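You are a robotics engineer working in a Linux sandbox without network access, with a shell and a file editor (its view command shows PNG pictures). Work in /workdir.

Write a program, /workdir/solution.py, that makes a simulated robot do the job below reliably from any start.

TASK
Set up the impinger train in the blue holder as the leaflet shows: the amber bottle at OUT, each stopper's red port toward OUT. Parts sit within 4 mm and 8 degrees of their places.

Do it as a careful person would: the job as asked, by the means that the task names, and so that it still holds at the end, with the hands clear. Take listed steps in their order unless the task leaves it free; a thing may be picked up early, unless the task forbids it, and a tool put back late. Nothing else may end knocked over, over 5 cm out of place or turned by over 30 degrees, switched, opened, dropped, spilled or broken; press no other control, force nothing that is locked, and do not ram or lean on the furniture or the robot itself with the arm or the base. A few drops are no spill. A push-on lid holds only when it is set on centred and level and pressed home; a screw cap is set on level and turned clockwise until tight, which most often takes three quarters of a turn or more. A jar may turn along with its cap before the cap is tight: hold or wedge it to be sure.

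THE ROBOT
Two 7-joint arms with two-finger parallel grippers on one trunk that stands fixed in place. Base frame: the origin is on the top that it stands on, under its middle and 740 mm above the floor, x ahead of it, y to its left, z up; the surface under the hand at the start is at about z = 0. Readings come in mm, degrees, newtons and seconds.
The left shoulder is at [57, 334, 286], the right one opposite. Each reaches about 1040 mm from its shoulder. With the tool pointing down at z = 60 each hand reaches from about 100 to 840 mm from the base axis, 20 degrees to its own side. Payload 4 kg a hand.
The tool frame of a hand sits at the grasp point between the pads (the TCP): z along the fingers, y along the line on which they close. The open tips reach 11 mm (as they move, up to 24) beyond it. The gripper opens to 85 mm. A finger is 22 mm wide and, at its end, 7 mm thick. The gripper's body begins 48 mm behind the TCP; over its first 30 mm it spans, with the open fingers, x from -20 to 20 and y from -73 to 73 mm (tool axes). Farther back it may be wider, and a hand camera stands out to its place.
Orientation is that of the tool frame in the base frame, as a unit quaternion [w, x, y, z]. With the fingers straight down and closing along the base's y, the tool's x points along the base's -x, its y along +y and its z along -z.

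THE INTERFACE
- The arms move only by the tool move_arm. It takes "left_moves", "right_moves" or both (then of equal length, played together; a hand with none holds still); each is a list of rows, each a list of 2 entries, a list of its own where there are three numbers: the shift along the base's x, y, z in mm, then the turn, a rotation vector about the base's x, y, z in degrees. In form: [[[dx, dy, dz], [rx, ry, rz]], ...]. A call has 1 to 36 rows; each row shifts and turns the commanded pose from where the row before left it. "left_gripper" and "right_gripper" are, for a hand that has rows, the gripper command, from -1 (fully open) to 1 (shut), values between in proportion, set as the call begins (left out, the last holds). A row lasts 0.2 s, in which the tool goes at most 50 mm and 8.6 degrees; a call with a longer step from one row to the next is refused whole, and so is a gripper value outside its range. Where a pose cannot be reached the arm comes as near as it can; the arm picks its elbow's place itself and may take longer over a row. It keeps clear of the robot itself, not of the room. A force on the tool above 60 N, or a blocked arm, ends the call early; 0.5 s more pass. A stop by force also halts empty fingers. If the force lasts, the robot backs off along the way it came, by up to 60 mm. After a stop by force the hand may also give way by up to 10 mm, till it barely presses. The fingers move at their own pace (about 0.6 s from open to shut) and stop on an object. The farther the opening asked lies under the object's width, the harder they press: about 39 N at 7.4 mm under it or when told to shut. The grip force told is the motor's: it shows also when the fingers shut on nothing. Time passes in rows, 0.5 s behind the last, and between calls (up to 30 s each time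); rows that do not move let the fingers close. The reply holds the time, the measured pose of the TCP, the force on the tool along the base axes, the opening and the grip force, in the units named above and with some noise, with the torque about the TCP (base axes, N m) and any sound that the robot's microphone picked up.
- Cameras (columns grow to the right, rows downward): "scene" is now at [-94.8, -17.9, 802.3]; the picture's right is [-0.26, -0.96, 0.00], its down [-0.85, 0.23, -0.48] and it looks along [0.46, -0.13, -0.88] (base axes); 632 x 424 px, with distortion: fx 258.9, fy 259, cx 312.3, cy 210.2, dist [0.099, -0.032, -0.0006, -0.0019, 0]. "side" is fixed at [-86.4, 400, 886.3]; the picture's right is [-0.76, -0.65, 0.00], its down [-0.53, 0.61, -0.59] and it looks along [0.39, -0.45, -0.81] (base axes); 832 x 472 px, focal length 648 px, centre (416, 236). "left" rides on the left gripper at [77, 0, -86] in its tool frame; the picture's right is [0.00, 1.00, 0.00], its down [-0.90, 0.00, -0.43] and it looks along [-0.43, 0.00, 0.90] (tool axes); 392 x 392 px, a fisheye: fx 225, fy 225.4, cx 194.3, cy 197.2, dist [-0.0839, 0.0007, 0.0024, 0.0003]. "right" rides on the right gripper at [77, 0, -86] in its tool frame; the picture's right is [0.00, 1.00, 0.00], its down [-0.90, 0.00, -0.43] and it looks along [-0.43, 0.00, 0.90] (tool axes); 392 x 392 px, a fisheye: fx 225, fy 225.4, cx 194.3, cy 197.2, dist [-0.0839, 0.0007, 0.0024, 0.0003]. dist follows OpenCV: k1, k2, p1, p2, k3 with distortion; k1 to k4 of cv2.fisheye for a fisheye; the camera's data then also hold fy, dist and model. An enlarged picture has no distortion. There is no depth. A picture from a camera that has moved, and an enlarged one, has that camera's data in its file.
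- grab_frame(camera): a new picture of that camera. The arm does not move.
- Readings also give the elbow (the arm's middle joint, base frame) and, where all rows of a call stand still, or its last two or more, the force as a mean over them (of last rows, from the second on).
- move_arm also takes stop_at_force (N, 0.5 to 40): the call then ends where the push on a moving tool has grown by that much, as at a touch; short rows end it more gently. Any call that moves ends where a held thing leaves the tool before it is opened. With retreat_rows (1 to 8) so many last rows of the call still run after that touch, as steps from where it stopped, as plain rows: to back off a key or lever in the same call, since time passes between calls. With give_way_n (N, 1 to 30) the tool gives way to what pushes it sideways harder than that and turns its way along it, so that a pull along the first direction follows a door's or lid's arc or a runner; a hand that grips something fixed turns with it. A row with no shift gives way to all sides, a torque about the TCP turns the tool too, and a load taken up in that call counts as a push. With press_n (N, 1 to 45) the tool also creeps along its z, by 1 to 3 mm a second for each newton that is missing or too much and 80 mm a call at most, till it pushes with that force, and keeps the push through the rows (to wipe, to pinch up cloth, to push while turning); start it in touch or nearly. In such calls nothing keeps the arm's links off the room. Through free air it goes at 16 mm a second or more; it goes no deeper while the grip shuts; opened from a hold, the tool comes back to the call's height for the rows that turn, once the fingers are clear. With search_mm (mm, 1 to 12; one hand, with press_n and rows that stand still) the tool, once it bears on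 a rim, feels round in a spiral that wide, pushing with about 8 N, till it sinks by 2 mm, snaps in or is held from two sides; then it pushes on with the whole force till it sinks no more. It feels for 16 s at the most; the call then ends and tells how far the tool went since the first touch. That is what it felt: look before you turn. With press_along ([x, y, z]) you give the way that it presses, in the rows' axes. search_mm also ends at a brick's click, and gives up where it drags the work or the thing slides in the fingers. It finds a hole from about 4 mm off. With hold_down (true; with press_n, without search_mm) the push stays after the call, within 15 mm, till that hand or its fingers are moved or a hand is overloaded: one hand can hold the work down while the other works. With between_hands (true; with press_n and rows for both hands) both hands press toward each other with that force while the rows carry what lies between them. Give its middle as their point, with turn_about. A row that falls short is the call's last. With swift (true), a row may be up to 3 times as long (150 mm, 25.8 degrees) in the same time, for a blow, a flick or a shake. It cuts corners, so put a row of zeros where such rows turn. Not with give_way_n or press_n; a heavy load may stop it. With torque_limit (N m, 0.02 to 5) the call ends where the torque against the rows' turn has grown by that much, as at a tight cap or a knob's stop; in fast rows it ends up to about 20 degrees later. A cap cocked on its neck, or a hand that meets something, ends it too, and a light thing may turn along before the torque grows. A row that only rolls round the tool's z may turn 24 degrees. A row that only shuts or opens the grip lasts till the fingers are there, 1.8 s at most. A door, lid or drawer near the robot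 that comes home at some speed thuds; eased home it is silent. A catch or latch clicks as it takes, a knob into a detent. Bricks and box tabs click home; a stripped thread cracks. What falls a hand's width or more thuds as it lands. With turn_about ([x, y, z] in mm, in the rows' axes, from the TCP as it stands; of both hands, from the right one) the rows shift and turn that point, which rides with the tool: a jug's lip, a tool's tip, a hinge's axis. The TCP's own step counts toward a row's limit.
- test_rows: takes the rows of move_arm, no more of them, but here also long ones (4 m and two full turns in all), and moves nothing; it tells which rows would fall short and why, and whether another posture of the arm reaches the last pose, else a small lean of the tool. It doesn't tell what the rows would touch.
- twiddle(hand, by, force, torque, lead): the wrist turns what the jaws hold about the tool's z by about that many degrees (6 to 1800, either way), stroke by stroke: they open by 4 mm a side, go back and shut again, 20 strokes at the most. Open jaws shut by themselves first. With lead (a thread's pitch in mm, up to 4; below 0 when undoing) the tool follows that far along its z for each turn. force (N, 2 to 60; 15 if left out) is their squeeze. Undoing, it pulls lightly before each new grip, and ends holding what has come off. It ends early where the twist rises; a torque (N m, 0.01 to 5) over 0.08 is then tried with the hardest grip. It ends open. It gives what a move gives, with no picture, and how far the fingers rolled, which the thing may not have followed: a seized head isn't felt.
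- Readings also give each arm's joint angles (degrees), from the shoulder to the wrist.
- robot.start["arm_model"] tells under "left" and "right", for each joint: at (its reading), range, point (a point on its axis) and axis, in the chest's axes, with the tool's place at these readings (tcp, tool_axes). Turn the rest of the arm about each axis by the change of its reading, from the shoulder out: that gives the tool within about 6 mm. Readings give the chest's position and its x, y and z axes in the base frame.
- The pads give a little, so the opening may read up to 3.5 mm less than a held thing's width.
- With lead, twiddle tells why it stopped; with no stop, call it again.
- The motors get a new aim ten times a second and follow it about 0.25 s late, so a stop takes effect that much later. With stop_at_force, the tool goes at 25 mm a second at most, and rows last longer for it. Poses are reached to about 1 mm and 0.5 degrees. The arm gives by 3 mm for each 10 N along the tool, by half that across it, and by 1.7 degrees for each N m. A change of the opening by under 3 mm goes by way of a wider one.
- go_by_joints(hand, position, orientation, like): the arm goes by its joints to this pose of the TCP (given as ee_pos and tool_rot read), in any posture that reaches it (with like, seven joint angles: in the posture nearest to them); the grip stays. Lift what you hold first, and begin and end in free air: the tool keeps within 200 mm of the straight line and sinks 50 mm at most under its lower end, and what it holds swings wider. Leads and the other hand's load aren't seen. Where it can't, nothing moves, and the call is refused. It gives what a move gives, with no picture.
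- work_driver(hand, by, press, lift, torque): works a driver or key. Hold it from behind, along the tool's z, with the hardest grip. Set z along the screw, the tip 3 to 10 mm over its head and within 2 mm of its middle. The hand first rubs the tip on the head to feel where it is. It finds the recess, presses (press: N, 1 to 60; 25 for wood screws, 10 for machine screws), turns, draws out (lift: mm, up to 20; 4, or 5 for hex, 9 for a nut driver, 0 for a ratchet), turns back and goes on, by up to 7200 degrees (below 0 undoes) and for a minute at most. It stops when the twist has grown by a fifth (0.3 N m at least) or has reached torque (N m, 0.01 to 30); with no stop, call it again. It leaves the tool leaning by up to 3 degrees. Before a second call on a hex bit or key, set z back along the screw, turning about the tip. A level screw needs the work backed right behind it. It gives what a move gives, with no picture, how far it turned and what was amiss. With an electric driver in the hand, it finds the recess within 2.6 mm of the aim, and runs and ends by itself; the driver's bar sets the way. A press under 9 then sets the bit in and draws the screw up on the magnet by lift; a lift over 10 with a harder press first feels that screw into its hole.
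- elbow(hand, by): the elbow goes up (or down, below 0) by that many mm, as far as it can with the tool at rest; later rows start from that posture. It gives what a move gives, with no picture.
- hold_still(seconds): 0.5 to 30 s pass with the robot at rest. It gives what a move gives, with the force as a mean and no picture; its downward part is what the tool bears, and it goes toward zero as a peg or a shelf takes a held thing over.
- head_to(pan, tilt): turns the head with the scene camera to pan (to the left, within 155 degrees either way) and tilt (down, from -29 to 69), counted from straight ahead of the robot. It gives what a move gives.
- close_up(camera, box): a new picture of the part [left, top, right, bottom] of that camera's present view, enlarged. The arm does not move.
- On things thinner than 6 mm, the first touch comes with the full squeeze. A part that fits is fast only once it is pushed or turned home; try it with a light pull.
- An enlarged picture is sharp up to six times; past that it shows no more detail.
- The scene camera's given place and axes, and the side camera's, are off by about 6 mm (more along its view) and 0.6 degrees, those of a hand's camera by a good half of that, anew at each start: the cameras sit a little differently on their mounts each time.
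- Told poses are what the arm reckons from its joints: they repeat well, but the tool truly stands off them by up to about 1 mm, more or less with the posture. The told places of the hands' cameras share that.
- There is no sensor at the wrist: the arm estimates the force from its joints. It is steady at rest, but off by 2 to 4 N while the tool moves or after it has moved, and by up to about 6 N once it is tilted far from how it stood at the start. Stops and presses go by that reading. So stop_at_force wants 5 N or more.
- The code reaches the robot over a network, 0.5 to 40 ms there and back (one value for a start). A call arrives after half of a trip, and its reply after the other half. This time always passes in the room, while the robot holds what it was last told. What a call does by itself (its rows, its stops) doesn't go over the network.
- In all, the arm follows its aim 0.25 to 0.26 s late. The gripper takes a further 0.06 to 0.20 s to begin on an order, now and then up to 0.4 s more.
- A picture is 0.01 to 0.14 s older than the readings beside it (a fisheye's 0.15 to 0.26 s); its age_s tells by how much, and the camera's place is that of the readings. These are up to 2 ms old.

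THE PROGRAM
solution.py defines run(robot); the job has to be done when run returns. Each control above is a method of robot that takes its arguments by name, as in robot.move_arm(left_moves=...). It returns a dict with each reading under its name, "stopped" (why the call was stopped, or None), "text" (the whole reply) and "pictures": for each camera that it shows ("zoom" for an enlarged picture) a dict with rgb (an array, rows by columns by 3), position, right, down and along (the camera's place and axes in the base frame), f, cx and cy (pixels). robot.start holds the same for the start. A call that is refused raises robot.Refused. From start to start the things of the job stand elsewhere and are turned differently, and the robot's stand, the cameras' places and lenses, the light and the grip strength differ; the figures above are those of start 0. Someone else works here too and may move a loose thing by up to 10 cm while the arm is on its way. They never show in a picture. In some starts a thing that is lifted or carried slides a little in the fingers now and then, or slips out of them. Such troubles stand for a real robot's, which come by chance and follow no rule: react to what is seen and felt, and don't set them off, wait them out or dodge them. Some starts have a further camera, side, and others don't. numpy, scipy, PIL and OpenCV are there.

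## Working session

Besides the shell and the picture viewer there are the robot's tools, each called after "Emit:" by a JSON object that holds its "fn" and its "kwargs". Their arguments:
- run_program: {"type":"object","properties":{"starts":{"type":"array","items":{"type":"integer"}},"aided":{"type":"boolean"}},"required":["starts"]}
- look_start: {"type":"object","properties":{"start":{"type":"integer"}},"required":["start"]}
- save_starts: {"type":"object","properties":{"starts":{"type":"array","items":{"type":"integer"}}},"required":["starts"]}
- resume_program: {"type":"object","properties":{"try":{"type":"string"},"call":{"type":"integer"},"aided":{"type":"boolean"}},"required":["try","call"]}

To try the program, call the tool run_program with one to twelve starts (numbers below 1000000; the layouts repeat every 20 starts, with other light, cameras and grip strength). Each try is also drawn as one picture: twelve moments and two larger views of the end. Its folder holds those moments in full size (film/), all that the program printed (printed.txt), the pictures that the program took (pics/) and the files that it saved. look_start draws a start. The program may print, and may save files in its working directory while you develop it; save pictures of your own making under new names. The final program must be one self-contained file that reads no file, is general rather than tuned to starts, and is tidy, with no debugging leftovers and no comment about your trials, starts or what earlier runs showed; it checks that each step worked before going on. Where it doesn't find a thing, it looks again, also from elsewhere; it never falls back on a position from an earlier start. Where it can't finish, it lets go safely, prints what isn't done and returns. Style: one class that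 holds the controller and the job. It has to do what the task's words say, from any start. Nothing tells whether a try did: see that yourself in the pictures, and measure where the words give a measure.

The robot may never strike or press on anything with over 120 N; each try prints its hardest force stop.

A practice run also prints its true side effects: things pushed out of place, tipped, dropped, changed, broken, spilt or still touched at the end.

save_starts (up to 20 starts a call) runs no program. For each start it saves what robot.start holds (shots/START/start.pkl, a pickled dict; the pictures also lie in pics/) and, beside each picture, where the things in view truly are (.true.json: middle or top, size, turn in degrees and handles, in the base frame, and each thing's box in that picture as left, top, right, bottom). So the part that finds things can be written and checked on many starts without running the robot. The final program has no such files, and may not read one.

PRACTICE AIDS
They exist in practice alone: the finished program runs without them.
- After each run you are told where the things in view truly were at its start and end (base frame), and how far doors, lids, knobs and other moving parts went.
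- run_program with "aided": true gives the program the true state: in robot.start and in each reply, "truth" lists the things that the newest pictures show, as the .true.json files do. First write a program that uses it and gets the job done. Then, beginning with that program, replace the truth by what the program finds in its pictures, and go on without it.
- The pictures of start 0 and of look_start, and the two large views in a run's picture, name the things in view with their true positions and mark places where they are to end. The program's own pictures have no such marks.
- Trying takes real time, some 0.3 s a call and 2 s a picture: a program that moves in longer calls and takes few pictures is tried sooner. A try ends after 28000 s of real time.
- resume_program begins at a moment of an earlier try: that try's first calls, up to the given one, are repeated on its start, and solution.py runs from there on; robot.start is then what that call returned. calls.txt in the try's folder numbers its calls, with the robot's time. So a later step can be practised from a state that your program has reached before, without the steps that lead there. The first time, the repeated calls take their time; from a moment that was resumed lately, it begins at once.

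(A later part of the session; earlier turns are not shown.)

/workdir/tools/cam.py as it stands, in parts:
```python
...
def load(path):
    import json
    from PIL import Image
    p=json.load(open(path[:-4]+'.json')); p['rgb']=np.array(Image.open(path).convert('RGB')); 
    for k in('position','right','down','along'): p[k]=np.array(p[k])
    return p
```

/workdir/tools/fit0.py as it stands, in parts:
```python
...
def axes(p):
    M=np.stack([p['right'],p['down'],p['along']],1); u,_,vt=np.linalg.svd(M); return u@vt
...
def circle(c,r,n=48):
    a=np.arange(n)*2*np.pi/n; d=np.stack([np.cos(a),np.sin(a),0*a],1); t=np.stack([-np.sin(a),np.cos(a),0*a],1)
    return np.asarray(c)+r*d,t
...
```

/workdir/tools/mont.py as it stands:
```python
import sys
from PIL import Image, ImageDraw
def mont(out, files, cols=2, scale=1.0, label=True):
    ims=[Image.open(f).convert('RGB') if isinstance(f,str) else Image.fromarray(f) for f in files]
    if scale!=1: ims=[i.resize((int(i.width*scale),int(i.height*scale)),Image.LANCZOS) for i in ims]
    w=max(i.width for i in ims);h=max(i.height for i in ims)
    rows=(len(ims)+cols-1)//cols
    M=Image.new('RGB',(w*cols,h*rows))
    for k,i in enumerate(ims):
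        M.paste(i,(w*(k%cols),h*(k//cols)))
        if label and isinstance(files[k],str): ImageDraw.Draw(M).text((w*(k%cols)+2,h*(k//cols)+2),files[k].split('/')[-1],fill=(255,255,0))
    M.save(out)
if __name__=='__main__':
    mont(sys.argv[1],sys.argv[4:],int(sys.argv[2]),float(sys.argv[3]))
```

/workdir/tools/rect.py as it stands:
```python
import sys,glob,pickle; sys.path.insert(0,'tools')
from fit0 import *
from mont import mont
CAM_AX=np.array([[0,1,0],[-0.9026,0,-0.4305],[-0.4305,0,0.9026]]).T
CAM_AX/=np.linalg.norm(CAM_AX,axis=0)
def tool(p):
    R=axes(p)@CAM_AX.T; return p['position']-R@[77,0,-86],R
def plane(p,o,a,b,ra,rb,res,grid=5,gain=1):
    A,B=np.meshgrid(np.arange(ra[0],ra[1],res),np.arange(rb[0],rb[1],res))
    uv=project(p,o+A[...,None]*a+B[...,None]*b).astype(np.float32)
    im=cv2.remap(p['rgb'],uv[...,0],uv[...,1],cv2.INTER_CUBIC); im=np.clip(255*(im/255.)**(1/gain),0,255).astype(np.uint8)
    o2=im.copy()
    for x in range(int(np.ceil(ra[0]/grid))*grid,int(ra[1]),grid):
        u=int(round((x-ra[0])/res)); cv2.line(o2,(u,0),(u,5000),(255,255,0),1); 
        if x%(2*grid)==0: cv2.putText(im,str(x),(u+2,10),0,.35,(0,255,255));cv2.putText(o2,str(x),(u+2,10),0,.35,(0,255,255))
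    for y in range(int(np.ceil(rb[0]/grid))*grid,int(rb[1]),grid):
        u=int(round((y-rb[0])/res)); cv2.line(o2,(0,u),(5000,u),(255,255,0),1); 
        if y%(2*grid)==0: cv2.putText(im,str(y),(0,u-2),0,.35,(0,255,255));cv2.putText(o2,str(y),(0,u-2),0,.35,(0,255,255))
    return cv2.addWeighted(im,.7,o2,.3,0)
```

View /workdir/tmp/a.png

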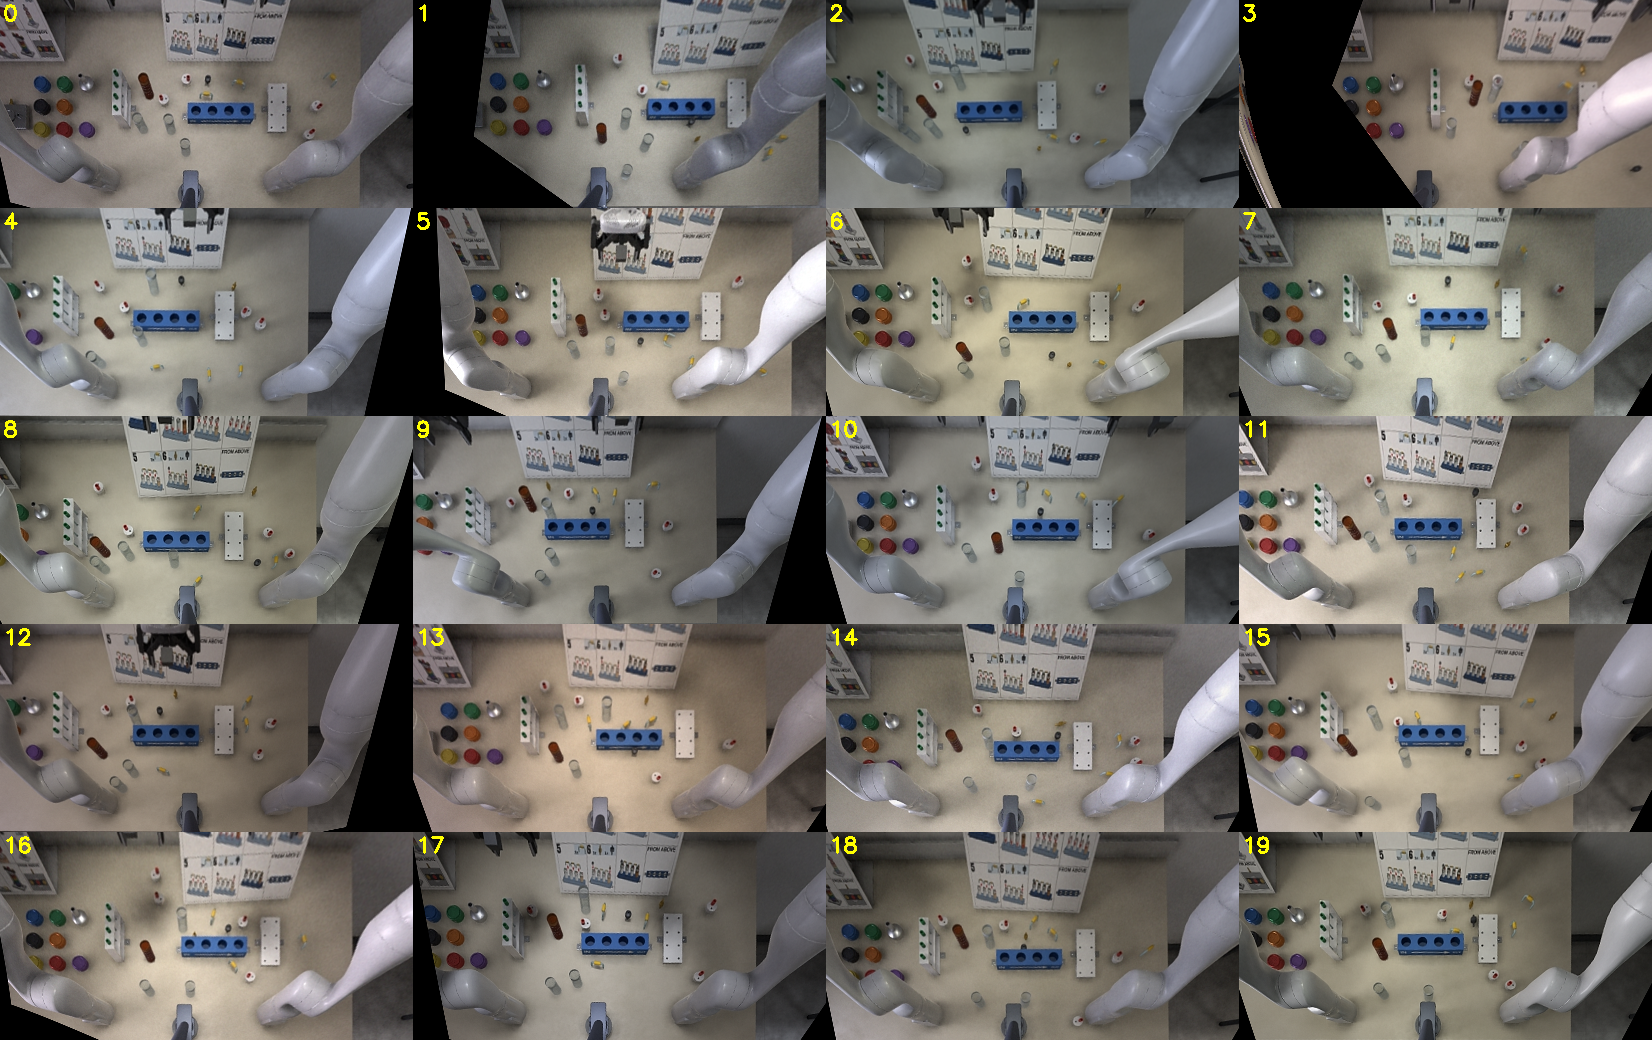

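```bash
cd /workdir; cat > tools/v1.py <<'EOF'
import sys; sys.path.insert(0,'tools')
from rect import *
ims=[]
for s in (1,5,7):
    T=pickle.load(open(f'runs/006_start{s}/tags.pkl','rb'))
    ims+=[t[2]['rgb'] for t in T if t[0]=='survey'][:8]
print(len(ims))
mont('tmp/a.png',ims[:20],5)
EOF
python tools/v1.py; python tools/mont.py tmp/b.png 5 1 $(ls runs/004_start0/pics/*zoom.png | tail -n +13 | head -20)
```

```text
20
```

View /workdir/tmp/a.png

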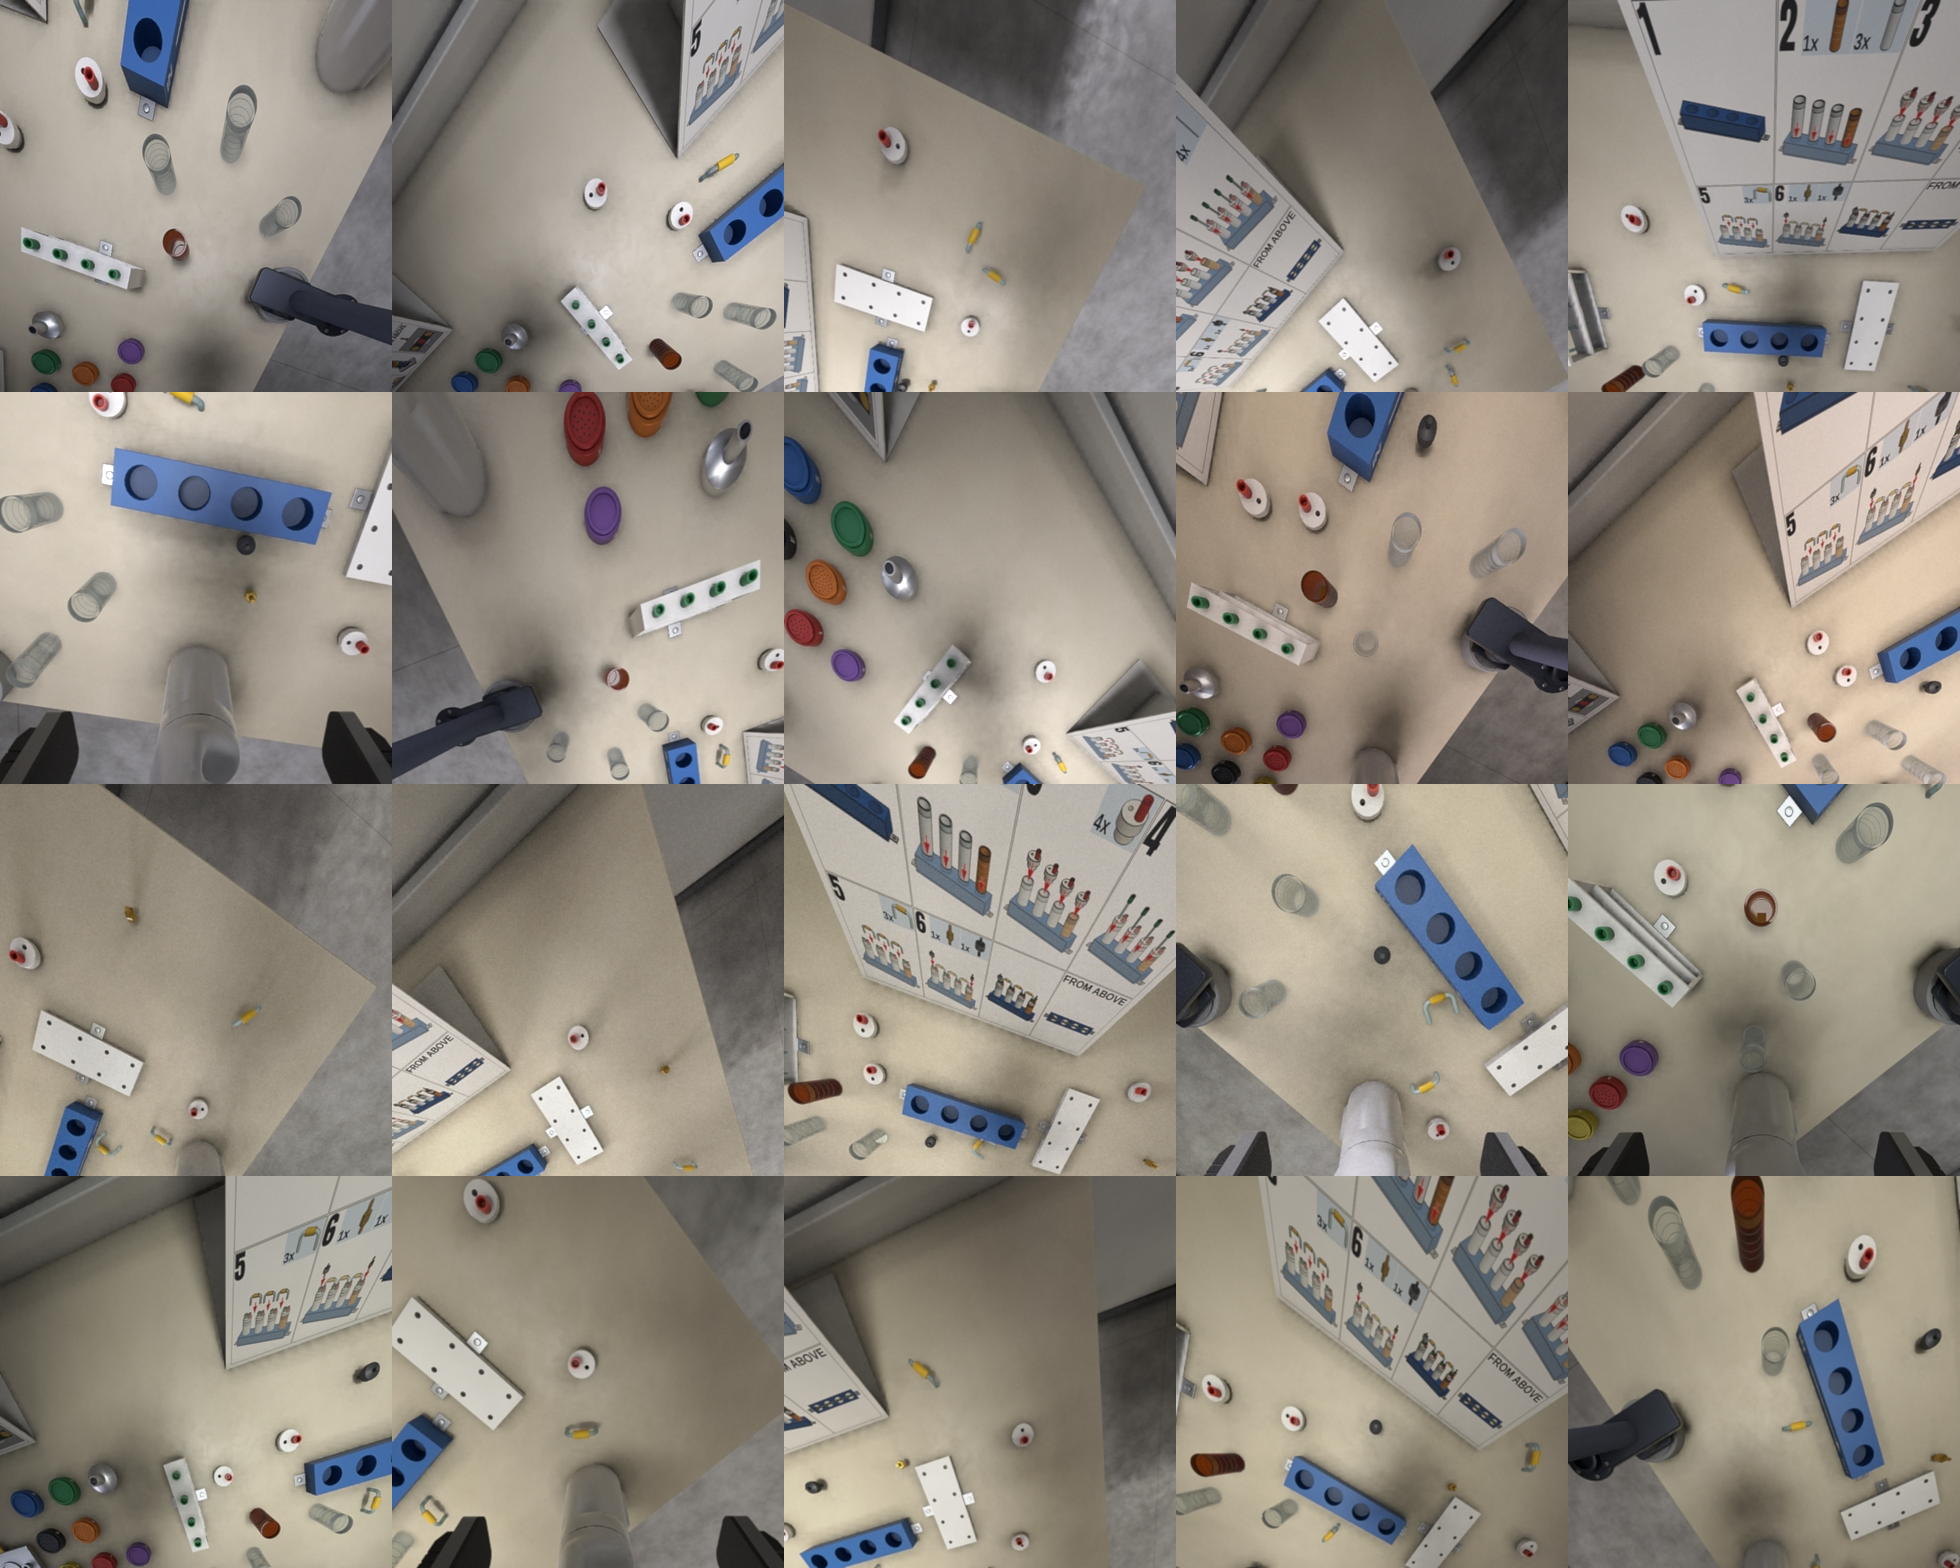

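View /workdir/tmp/b.png

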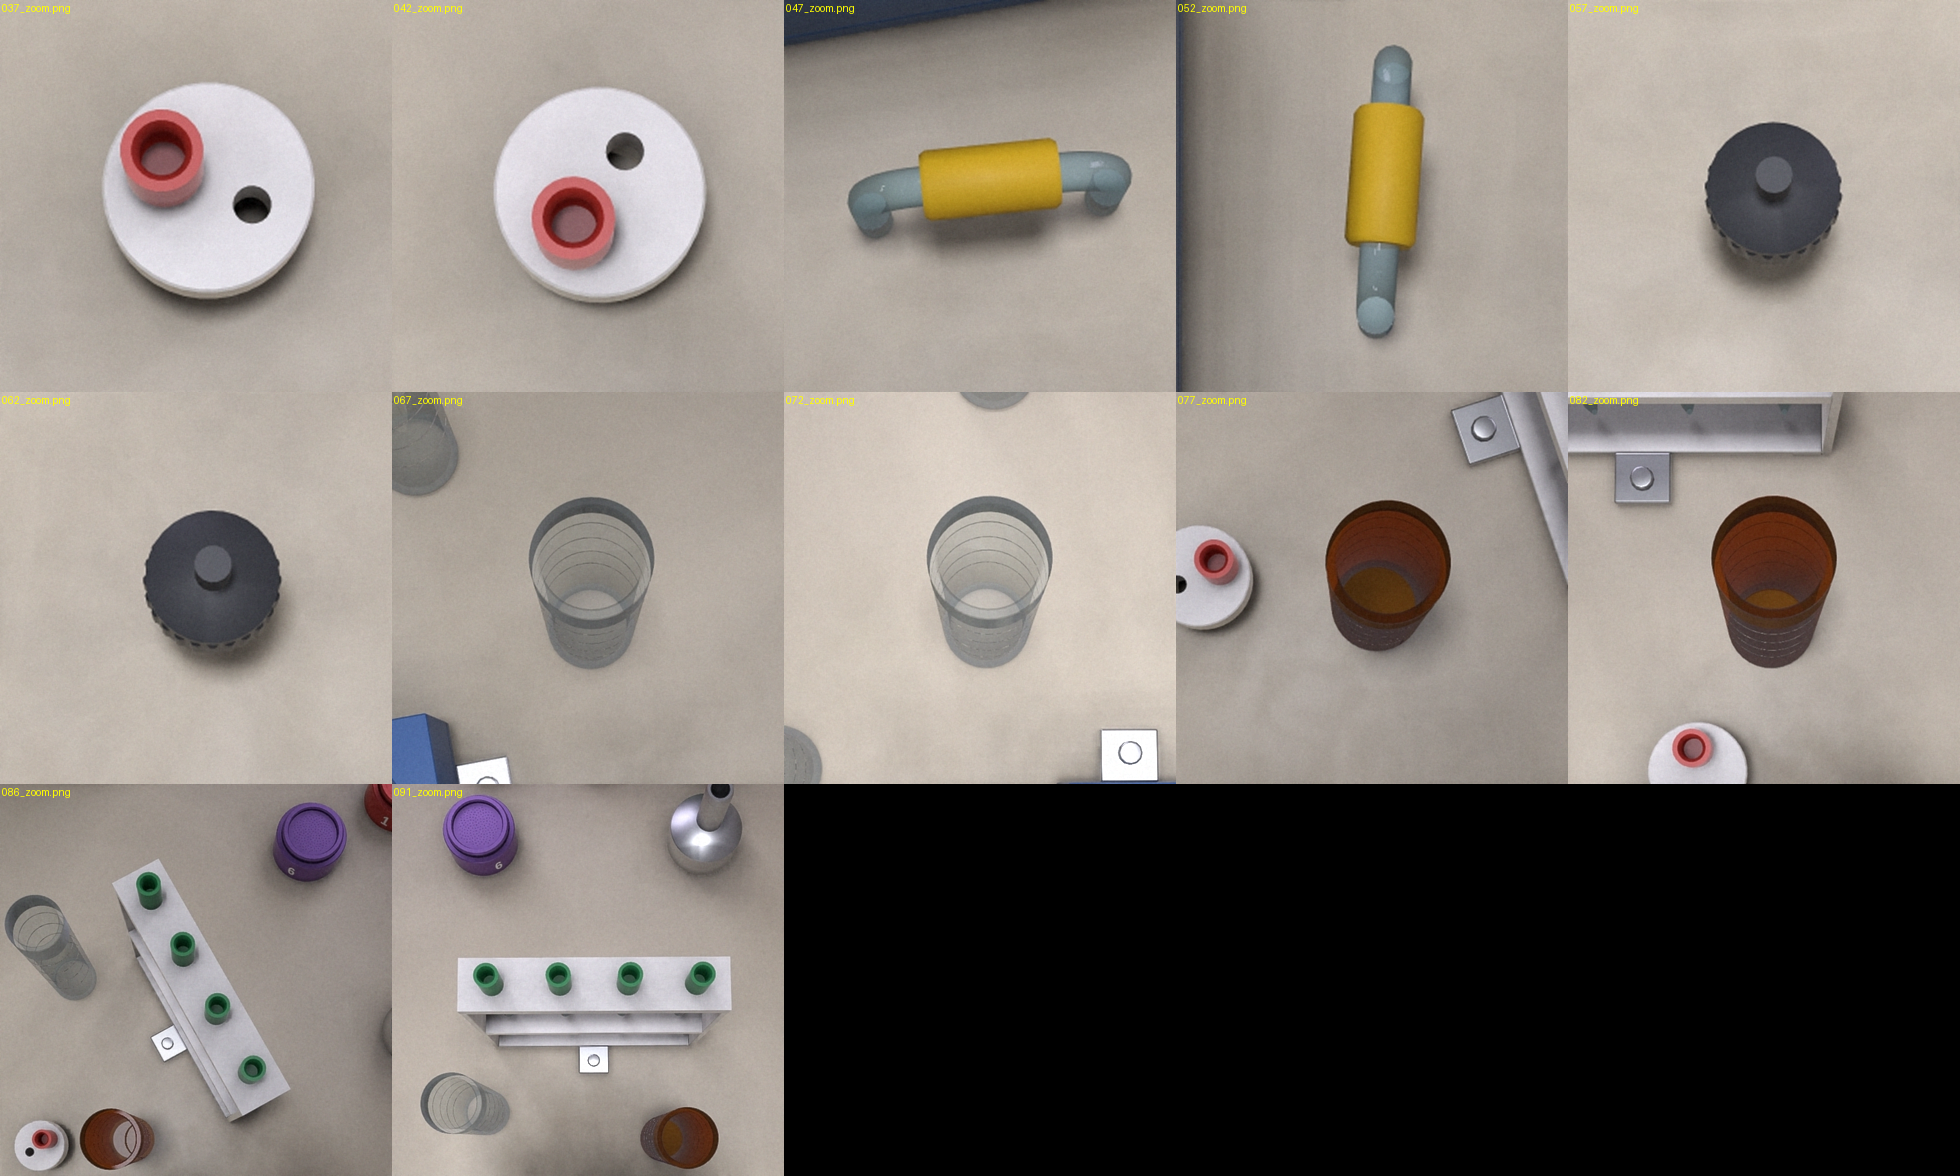

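```bash
cd /workdir; cat > tools/v1.py <<'EOF'
import sys; sys.path.insert(0,'tools')
from rect import *
p=load('runs/003_start0/pics/008_zoom.png'); print({k:v for k,v in p.items() if k!='rgb'})
hsv=cv2.cvtColor(p['rgb'],cv2.COLOR_RGB2HSV); m=(hsv[...,1]>120)&(hsv[...,0]>12)&(hsv[...,0]<28)
l,n=ni.label(m); i=np.argmax(np.bincount(l.ravel())[1:])+1; v,u=np.nonzero(l==i); k=np.argsort(v)[-30:]; u0,v0=u[k].mean(),v[k].mean()-3
d=axes(p)@[(u0-p['cx'])/p['f'],(v0-p['cy'])/p['f'],1]; o=p['position']-d*p['position'][2]/d[2]; print(o)
a=np.cross(d,[0,0,1]);a/=np.linalg.norm(a)
mont('tmp/a.png',[p['rgb'],plane(p,o,a,np.array([0,0,-1.]),(-25,25),(-55,8),.13,5,1.5)],2)
EOF
python tools/v1.py
```

```text
{'position': array([-86.4, 400. , 886.3]), 'right': array([-0.7572, -0.6532,  0.    ]), 'down': array([-0.5273,  0.6112, -0.5903]), 'along': array([ 0.3856, -0.447 , -0.8072]), 'f': 3825.6, 'cx': -581.1, 'cy': 920.4, 'age_s': 0.019}
[ 205.25625467 -570.15300563    0.        ]
```

View /workdir/tmp/a.png

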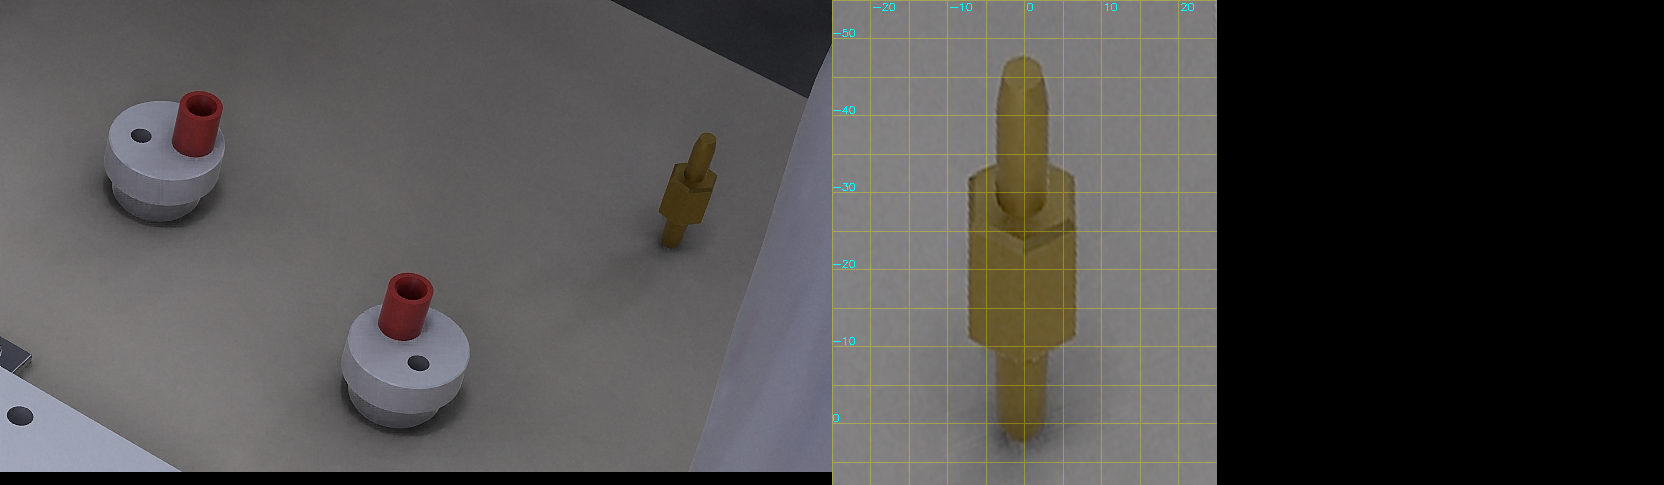

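```bash
mkdir -p /workdir/src; cd /workdir; cat > src/a_geometry.py <<'EOF'
"""Builds the impinger train in the blue holder.

Lengths are in mm, angles in degrees; a pose is a 4 x 4 matrix. Every part is found by fitting
its outline to the hand cameras' pictures, and is put in by feel.
"""
from functools import lru_cache
from types import SimpleNamespace

import cv2
import numpy as np
from scipy import ndimage
from scipy.spatial.transform import Rotation

X, Y, Z = np.eye(3)
HANDS = {"left": 1, "right": -1}


# ---------------------------------------------------------------- poses

def shift(x=0.0, y=0.0, z=0.0):
    pose = np.eye(4)
    pose[:3, 3] = x, y, z
    return pose


def turn(vector):
    pose = np.eye(4)
    pose[:3, :3] = cv2.Rodrigues(np.radians(np.asarray(vector, float)))[0]
    return pose


def turn_of(pose):
    return Rotation.from_matrix(pose[:3, :3]).as_rotvec(degrees=True)


def placed(pose, point):
    """The pose's orientation at another point."""
    moved = pose.copy()
    moved[:3, 3] = point
    return moved


def inverse(pose):
    return placed(np.block([[pose[:3, :3].T, np.zeros((3, 1))], [np.zeros(3), 1]]), -pose[:3, 3] @ pose[:3, :3])


def apply(pose, points):
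    return np.asarray(points, float) @ pose[:3, :3].T + pose[:3, 3]


def length(vectors):
    return np.linalg.norm(vectors, axis=-1)


def unit(vectors):
    return vectors / (length(vectors)[..., None] + 1e-12)


def bearing(vector):
    return np.degrees(np.arctan2(vector[..., 1], vector[..., 0]))


def angle_between(a, b):
    return np.degrees(np.arccos(np.clip(unit(a) @ unit(b), -1, 1)))


def wrap(angle):
    return (angle + 180) % 360 - 180


def grid(*axes):
    return np.stack(np.meshgrid(*axes, indexing="ij"), -1)


# ---------------------------------------------------------------- shapes

def solid(start, end, radius, end_radius=None, rims=(True, True), corners=0):
    """A cone, cylinder or prism; rims says which of its ends show as an edge."""
    start, end = np.array(start, float), np.array(end, float)
    axis = unit(end - start)
    u = X if abs(axis[2]) > 0.999 else Y
    return SimpleNamespace(start=start, axes=np.array([u, np.cross(axis, u), axis]), long=length(end - start),
                           radii=(radius, radius if end_radius is None else end_radius), rims=rims, corners=corners)


def lathe(profile, x=0.0):
    """The solids of an upright turned profile of (height, radius)."""
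    return [solid((x, 0, z0), (x, 0, z1), r0, r1, rims=(i == 0 or profile[i - 1][0] == z0, True))
            for i, ((z0, r0), (z1, r1)) in enumerate(zip(profile, profile[1:])) if z1 > z0]


def ring(centre, radius):
    angles = np.linspace(0, 2 * np.pi, 49)
    return np.asarray(centre) + radius * (np.outer(np.cos(angles), X) + np.outer(np.sin(angles), Y))


def shape(solids=(), lines=(), clear=False):
    """What a camera can see of a thing: solids, and further edges as chains of points."""
    lines = [np.array(line, float) for line in lines]
    for s in solids:
        angles = np.linspace(0, 2 * np.pi, (s.corners or 48) + 1)
        spokes = np.outer(np.cos(angles), s.axes[0]) + np.outer(np.sin(angles), s.axes[1])
        s.ends = [s.start + along * s.axes[2] + r * spokes for along, r in zip((0, s.long), s.radii)]
        lines += [end for end, shown in zip(s.ends, s.rims) if shown]
        lines += [np.array(pair) for pair in zip(*s.ends)][:s.corners]
    return SimpleNamespace(solids=list(solids), lines=lines, opaque=[] if clear else list(solids), samples={})


def bend_solids():
    solids = [solid((-12, 0, 34), (12, 0, 34), 6)]
    for side in (-1, 1):
        arc = np.radians([0, 22.5, 45, 67.5, 90])
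        spine = [(side * 23, 0, 1.5)] + [(side * (13 + 10 * np.cos(a)), 0, 24 + 10 * np.sin(a)) for a in arc]
        solids += lathe([(0, 2.5), (1.5, 3.5)], side * 23)
        solids += [solid(a, b, 3.5, rims=(False, False)) for a, b in zip(spine, spine[1:])]
    return solids


STEM = [(0, 2.5), (1.5, 3.5), (14, 3.5)]
BOTTLE = shape(lathe([(0, 18), (100, 18)]), [ring((0, 0, 82), 18)], clear=True)
SHAPES = {
    "clear": BOTTLE,
    "amber": shape(lathe([(0, 18), (100, 18)])),
    "stopper": shape(lathe([(24, 7), (40, 7)], 8) + lathe([(0, 13.5), (1.5, 15), (12, 15), (12, 19), (24, 19)]),
                     [ring((8, 0, 40), 5.2), ring((-8, 0, 24), 3.4)]),
    "tube": shape(lathe([(100, 7), (116, 7)]) + lathe([(0, 1.2), (4, 3), (100, 3)]), [ring((0, 0, 116), 5.2)]),
    "bend": shape(bend_solids()),
    "filter": shape(lathe([(19, 11), (34.5, 11), (37.5, 3), (46, 3)]) + lathe(STEM + [(19, 11)])),
    "barb": shape([solid((0, 0, 14), (0, 0, 29), 8.08, corners=6)] + lathe(STEM)
                  + lathe([(29, 3.4), (41, 3.4), (45.5, 2.4)])),
}
EOF
cat > src/b_vision.py <<'EOF'


# ---------------------------------------------------------------- pictures

def picture(rgb, pose, focal, centre):
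    return SimpleNamespace(rgb=rgb, pose=pose, eye=pose[:3, 3], focal=focal, centre=np.array(centre, float), maps={})


def shrunk(pic, factor):
    if factor >= 1:
        return pic
    rgb = cv2.resize(pic.rgb, None, fx=factor, fy=factor, interpolation=cv2.INTER_AREA)
    return picture(rgb, pic.pose, pic.focal * factor, (pic.centre + 0.5) * factor - 0.5)


def project(pic, points):
    seen = (points - pic.eye) @ pic.pose[:3, :3]
    return pic.focal * seen[..., :2] / np.maximum(seen[..., 2:], 1e-3) + pic.centre


def on_level(pic, pixel, height):
    """The point at this height that a pixel shows."""
    ray = pic.pose[:3, :3] @ np.append((pixel - pic.centre) / pic.focal, 1)
    return pic.eye + ray * (height - pic.eye[2]) / ray[2]


def scale_at(pic, point):
    """Pixels to the mm."""
    return pic.focal / max((point - pic.eye) @ pic.pose[:3, 2], 1)


def within(pic, pixels, border=2):
    return ((pixels >= border) & (pixels <= np.array(pic.rgb.shape[1::-1]) - 1 - border)).all(-1)


def sample(image, pixels):
    pixels = pixels.astype(np.float32)
    return cv2.remap(image, pixels[..., 0], pixels[..., 1], cv2.INTER_LINEAR, borderMode=cv2.BORDER_REPLICATE)


def tones(pic):
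    if "tones" not in pic.maps:
        pic.maps["tones"] = np.sqrt(cv2.GaussianBlur(pic.rgb.astype(np.float32), (0, 0), 0.8) + 4)
    return pic.maps["tones"]


def edge_field(pic, blur):
    """How surely an edge runs through each pixel, with its direction as a doubled angle."""
    if blur not in pic.maps:
        gx, gy = cv2.Sobel(tones(pic), -1, 1, 0) / 8, cv2.Sobel(tones(pic), -1, 0, 1) / 8
        power = (gx * gx + gy * gy).sum(2)
        field = np.dstack([(gx * gx - gy * gy).sum(2), (2 * gx * gy).sum(2)]) / (power + 0.12 ** 2)[..., None]
        pic.maps[blur] = cv2.GaussianBlur(field, (0, 0), blur)
    return pic.maps[blur]


def doubled(normals):
    return np.stack([normals[:, 0] ** 2 - normals[:, 1] ** 2, 2 * normals[:, 0] * normals[:, 1]], 1)


def tint(pic, colour):
    """The pixels that have one of the parts' colours."""
    if colour not in pic.maps:
        hue, saturation, value = cv2.split(cv2.cvtColor(pic.rgb.astype(np.float32) / 255, cv2.COLOR_RGB2HSV))
        if colour == "black":
            mask = (value < 0.68 * np.median(value)) & (saturation < 0.35)
        else:
            middle, spread, least = HUES[colour]
            mask = (abs(wrap(hue - middle)) < spread) & (saturation > least) & (value > 0.06)
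        pic.maps[colour] = mask
    return pic.maps[colour]


HUES = {"red": (357, 14, 0.33), "yellow": (44, 13, 0.5), "amber": (19, 19, 0.42), "green": (140, 35, 0.3),
        "blue": (217, 16, 0.36)}


# ---------------------------------------------------------------- fitting outlines

def hidden(solids, points, eye):
    """Which points have a solid between them and the eye."""
    ahead = points[:, None] + unit(eye - points)[:, None] * np.geomspace(0.7, 110, 22)[:, None]
    covered = np.zeros(len(points), bool)
    for s in solids:
        local = (ahead - s.start) @ s.axes.T
        share = local[..., 2] / s.long
        radius = (s.radii[0] + share * (s.radii[1] - s.radii[0])) * (0.87 if s.corners else 1) - 0.15
        covered |= ((share > 0.002) & (share < 0.998) & (local[..., 0] ** 2 + local[..., 1] ** 2 < radius ** 2)).any(1)
    return covered


def spread_along(lines, step):
    points, tangents = [np.zeros((0, 3))], [np.zeros((0, 3))]
    for line in lines:
        run = np.append(0, np.cumsum(length(np.diff(line, axis=0))))
        count = max(1, round(run[-1] / step))
        at = (np.arange(count) + 0.5) * run[-1] / count
        piece = np.searchsorted(run, at) - 1
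        tangents.append(unit(line[piece + 1] - line[piece]))
        points.append(line[piece] + tangents[-1] * (at - run[piece])[:, None])
    return np.vstack(points), np.vstack(tangents)


def flanks(solids, eye):
    """The lines along which round solids turn away from the eye."""
    for s in solids:
        x, y, z = s.axes @ (eye - s.start)
        radius = s.radii[0] + z / s.long * (s.radii[1] - s.radii[0])
        if not s.corners and abs(radius) < np.hypot(x, y):
            for side in (-1, 1):
                angle = np.arctan2(y, x) + side * np.arccos(radius / np.hypot(x, y))
                spoke = np.cos(angle) * s.axes[0] + np.sin(angle) * s.axes[1]
                yield np.array([s.start + s.radii[0] * spoke, s.start + s.long * s.axes[2] + s.radii[1] * spoke])


def outline(pic, form, pose, step, screen=None):
    """The edges that a thing at this pose shows: points, pixels, pixel normals and weights."""
    eye = apply(inverse(pose), pic.eye)
    if step not in form.samples:
        form.samples[step] = spread_along(form.lines, step)
    points, tangents = map(np.vstack, zip(form.samples[step], spread_along(flanks(form.solids, eye), step)))
    shown = ~hidden(form.opaque, points, eye)
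    points, tangents = apply(pose, points[shown]), tangents[shown] @ pose[:3, :3].T
    pixels = project(pic, points)
    shown = within(pic, pixels)
    if screen is not None:
        shown &= ~screen(points, pic.eye)
    points, tangents, pixels = points[shown], tangents[shown], pixels[shown]
    run = unit(project(pic, points + 0.1 * tangents) - pixels)
    weights = length(np.cross(tangents, unit(points - pic.eye)))
    return points, pixels, np.stack([run[:, 1], -run[:, 0]], 1), weights


def nearest_edges(pic, pixels, normals, reach):
    """How far along each normal the picture's edge lies, and how strong it is."""
    offsets = np.arange(-reach - 1, reach + 1.01, 0.25)
    across = pixels[:, None] + offsets[:, None] * normals[:, None]
    sideways = normals[:, None, ::-1] * [1, -1]
    profile = sum(sample(tones(pic), across + k * sideways) for k in (-1, 0, 1)) / 3
    slope = 4 * length(ndimage.gaussian_filter1d(profile, 2, axis=1, order=1, mode="nearest"))
    before, here, after = slope[:, :-2], slope[:, 1:-1], slope[:, 2:]
    merit = np.sqrt(here) * ((here >= before) & (here > after)) * np.exp(-(offsets[1:-1] / reach) ** 2)
    best = np.arange(len(pixels)), merit.argmax(1)
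    finer = 0.5 * (before - after)[best] / np.minimum((before - 2 * here + after)[best], -1e-9)
    return offsets[1:-1][best[1]] + 0.25 * np.clip(finer, -1, 1), here[best] * (merit[best] > 0)


def align(views, pose, frame, freedom, reaches=(5, 3, 2, 1.5), step=1.0, screen=None):
    """Moves a thing until its outline lies on the edges in the views, given as (picture, shape).

    freedom holds how far it may likely be off: three shifts and three turns about the frame's axes.
    """
    prior = 1 / np.maximum(freedom, 1e-4) ** 2
    change = np.zeros(6)
    moved = pose
    for reach in reaches:
        rows, gaps, trust = [np.zeros((0, 6))], [[]], [[]]
        for pic, form in views:
            points, pixels, normals, weights = outline(pic, form, moved, step, screen)
            if len(points):
                gap, strength = nearest_edges(pic, pixels, normals, reach)
                pull = np.stack([((project(pic, points + 0.01 * axis) - pixels) * normals).sum(1) * 100
                                 for axis in frame[:3, :3].T], 1)
                arms = apply(inverse(frame), points) - change[:3]
                rows.append(np.hstack([pull, np.radians(np.cross(arms, pull))]))
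                gaps.append(gap)
                trust.append(weights * strength ** 2 / (strength ** 2 + 0.15 ** 2))
        rows, gaps, trust = np.vstack(rows), np.concatenate(gaps), np.concatenate(trust)
        delta = np.zeros(6)
        for width in (reach, reach / 2, reach / 3, reach / 3):
            weights = trust / (1 + ((gaps - rows @ delta) / width) ** 2) ** 2
            delta = np.linalg.solve(rows.T @ (weights[:, None] * rows) + np.diag(prior),
                                    rows.T @ (weights * gaps) - prior * change)
        change += delta
        moved = frame @ placed(turn(change[3:]), change[:3]) @ inverse(frame) @ pose
    return moved


def agreement(pic, form, pose, step=1.0, screen=None):
    """The share of a thing's outline that the picture bears out, 0 to 1."""
    _, pixels, normals, weights = outline(pic, form, pose, step, screen)
    if len(pixels) < 8:
        return 0.0
    gap, strength = nearest_edges(pic, pixels, normals, 2)
    field = unit(sample(edge_field(pic, 0.6), (pixels + gap[:, None] * normals)[None])[0])
    along = np.clip((field * doubled(normals)).sum(1), 0, 1) ** 2
    merit = along * np.exp(-0.5 * gap ** 2) * strength ** 2 / (strength ** 2 + 0.08 ** 2)
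    return float(weights @ merit / weights.sum())


def slide(pic, form, pose, reach, step, screen=None):
    """The shift within reach, in pixels, that lays the outline best on the picture's edges, and its merit."""
    _, pixels, normals, weights = outline(pic, form, pose, step, screen)
    if len(pixels) < 8:
        return np.zeros(2), -1.0
    shifts = grid(*[np.arange(-reach, reach + 1.0)] * 2).reshape(-1, 2)
    merit = (sample(edge_field(pic, 1.0), pixels + shifts[:, None]) * doubled(normals)).sum(2) @ weights
    return shifts[merit.argmax()], merit.max() / weights.sum()
EOF
cat > tools/dev.py <<'EOF'
import sys,glob,pickle,json,time
sys.path.insert(0,'/workdir/tools')
import numpy as np
np.set_printoptions(suppress=True,linewidth=200,precision=2)
from mont import mont
exec(''.join(open(f).read() for f in sorted(glob.glob('/workdir/src/*.py'))))
def frompic(p,c=np.eye(4)):
    M=np.stack([p['right'],p['down'],p['along']],1); u,_,vt=np.linalg.svd(M); T=np.eye(4); T[:3,:3]=u@vt; T[:3,3]=p['position']
    return picture(p['rgb'],T@c,p['f'],(p['cx'],p['cy']))
def loadpic(path,c=np.eye(4)):
    from PIL import Image
    p=json.load(open(path[:-4]+'.json')); p['rgb']=np.array(Image.open(path).convert('RGB')); return frompic(p,c)
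def drawfit(pic,items,scale=1.5,step=1.0,screen=None,gamma=1,text=''):
    im=cv2.resize((255*(pic.rgb/255)**gamma).astype(np.uint8),None,fx=scale,fy=scale,interpolation=cv2.INTER_CUBIC)
    for form,pose in items:
        for u in outline(pic,form,pose,step,screen)[1]:
            cv2.circle(im,tuple(np.round(((u+.5)*scale-.5)*16).astype(int)),12,(0,255,255),-1,cv2.LINE_AA,4)
    if text: cv2.putText(im,text,(3,14),0,.45,(255,0,255),1,cv2.LINE_AA)
    return im
def truth0(s):
    seen={}
    for f in glob.glob(f'/workdir/shots/{s%20}/pics/*.true.json'):
        d=json.load(open(f)); d=d['things'] if isinstance(d,dict) and 'things' in d else d
        for t in d: seen[(t['name'],tuple(t['centre']))]=t
    return list(seen.values())
EOF
cat > tools/t1.py <<'EOF'
exec(open('tools/dev.py').read())
C,g=pickle.load(open('tmp/C2.pkl','rb')); print(C[(0,'right')],C[(0,'left')]); print(truth0(0)[0])
ims=[]
for n,kind in((37,'stopper'),(42,'stopper'),(47,'bend'),(52,'bend'),(57,'filter'),(62,'filter'),(67,'clear'),(72,'clear'),(77,'amber'),(82,'amber')):
    c=C[(0,'right')]; pic=loadpic(f'runs/004_start0/pics/{n:03d}_zoom.png',placed(turn(c[3:]),c[:3]))
    form=SHAPES[kind]; h={'clear':50,'amber':50}.get(kind,25); p=on_level(pic,np.array([196,196.]),h); small=shrunk(pic,1.5/scale_at(pic,p)); t=time.time()
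    best=max(((slide(small,form,shift(*p[:2])@turn(a*Z),10,2),a) for a in range(0,360 if kind in('stopper','bend') else 1,15)),key=lambda r:r[0][1])
    q=on_level(small,project(small,p)+best[0][0],h); T=shift(*q[:2])@turn(best[1]*Z)
    T=align([(small,form)],T,shift(*q),[5,5,0,0,0,10],(3,2),2)
    T=align([(pic,form)],T,shift(*q),[5,5,5,0,0,10])
    print(n,kind,T[:3,3],round(bearing(T[:3,0]),1),round(best[0][1],2),round(agreement(pic,form,T),2),round(time.time()-t,2),pic.eye)
    ims.append(drawfit(pic,[(form,T)],1.25))
mont('tmp/a.png',ims,4)
print([(t['name'],t['centre']) for t in truth0(0)])
EOF
python tools/t1.py
```

```text
[-2.02 -0.33  5.62 -0.33 -0.03  0.23] [-0.46  1.74  7.55 -0.01  0.16 -0.34]
{'name': 'clear impinger bottle', 'centre': [170.0, 21.0, 50.0], 'size': [36.0, 36.0, 100.0], 'yaw': -149.0, 'tilt': 0, 'foot_top_z': [0.0, 100.0], 'box': [54, 10, 113, 59]}
37 stopper [450.56  22.61  -1.8 ] -121.8 0.89 0.66 0.11 [495.64  14.46 281.26]
42 stopper [450.87  21.67  -1.77] -122.8 0.9 0.63 0.11 [448.48 -22.02 282.12]
47 bend [385.71 -55.08  -2.01] -94.3 0.61 0.65 0.12 [431.19 -66.06 282.62]
52 bend [385.74 -55.11  -0.58] -94.4 0.6 0.57 0.12 [ 383.57 -101.72  282.72]
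57 filter [448.98 -61.98   7.52] 5.1 0.74 0.6 0.03 [490.69 -71.56 283.02]
62 filter [446.16 -63.3    8.24] 0.9 0.75 0.65 0.03 [ 443.48 -105.42  282.02]
67 clear [257.45  81.17  -1.86] 3.0 0.67 0.61 0.03 [320.17  68.06 311.82]
72 clear [257.96  81.17  -0.07] -2.8 0.69 0.59 0.03 [253.79  17.66 312.01]
77 amber [400.   172.41  -2.16] 0.4 0.96 0.82 0.03 [440.37 145.34 360.51]
82 amber [400.57 170.39  -1.95] -0.4 0.91 0.89 0.03 [396.98 106.55 311.42]
[('clear impinger bottle', [170.0, 21.0, 50.0]), ('impinger stopper', [450.0, 21.0, 20.0]), ('dip tube', [285.0, 260.0, 64.0]), ('clear impinger bottle', [260.0, 191.0, 50.0]), ('impinger stopper', [371.0, 109.0, 20.0]), ('dip tube', [325.0, 260.0, 64.0]), ('clear impinger bottle', [256.0, 81.0, 50.0]), ('impinger stopper', [237.0, -455.0, 20.0]), ('dip tube', [365.0, 260.0, 64.0]), ('amber impinger bottle', [399.0, 170.0, 50.0]), ('impinger stopper', [347.0, -483.0, 20.0]), ('dip tube', [405.0, 260.0, 64.0]), ('glass bend', [385.0, -56.0, 20.0]), ('glass bend', [430.0, -183.0, 20.0]), ('glass bend', [450.0, -537.0, 20.0]), ('inlet filter', [445.0, -62.0, 23.0])]
```

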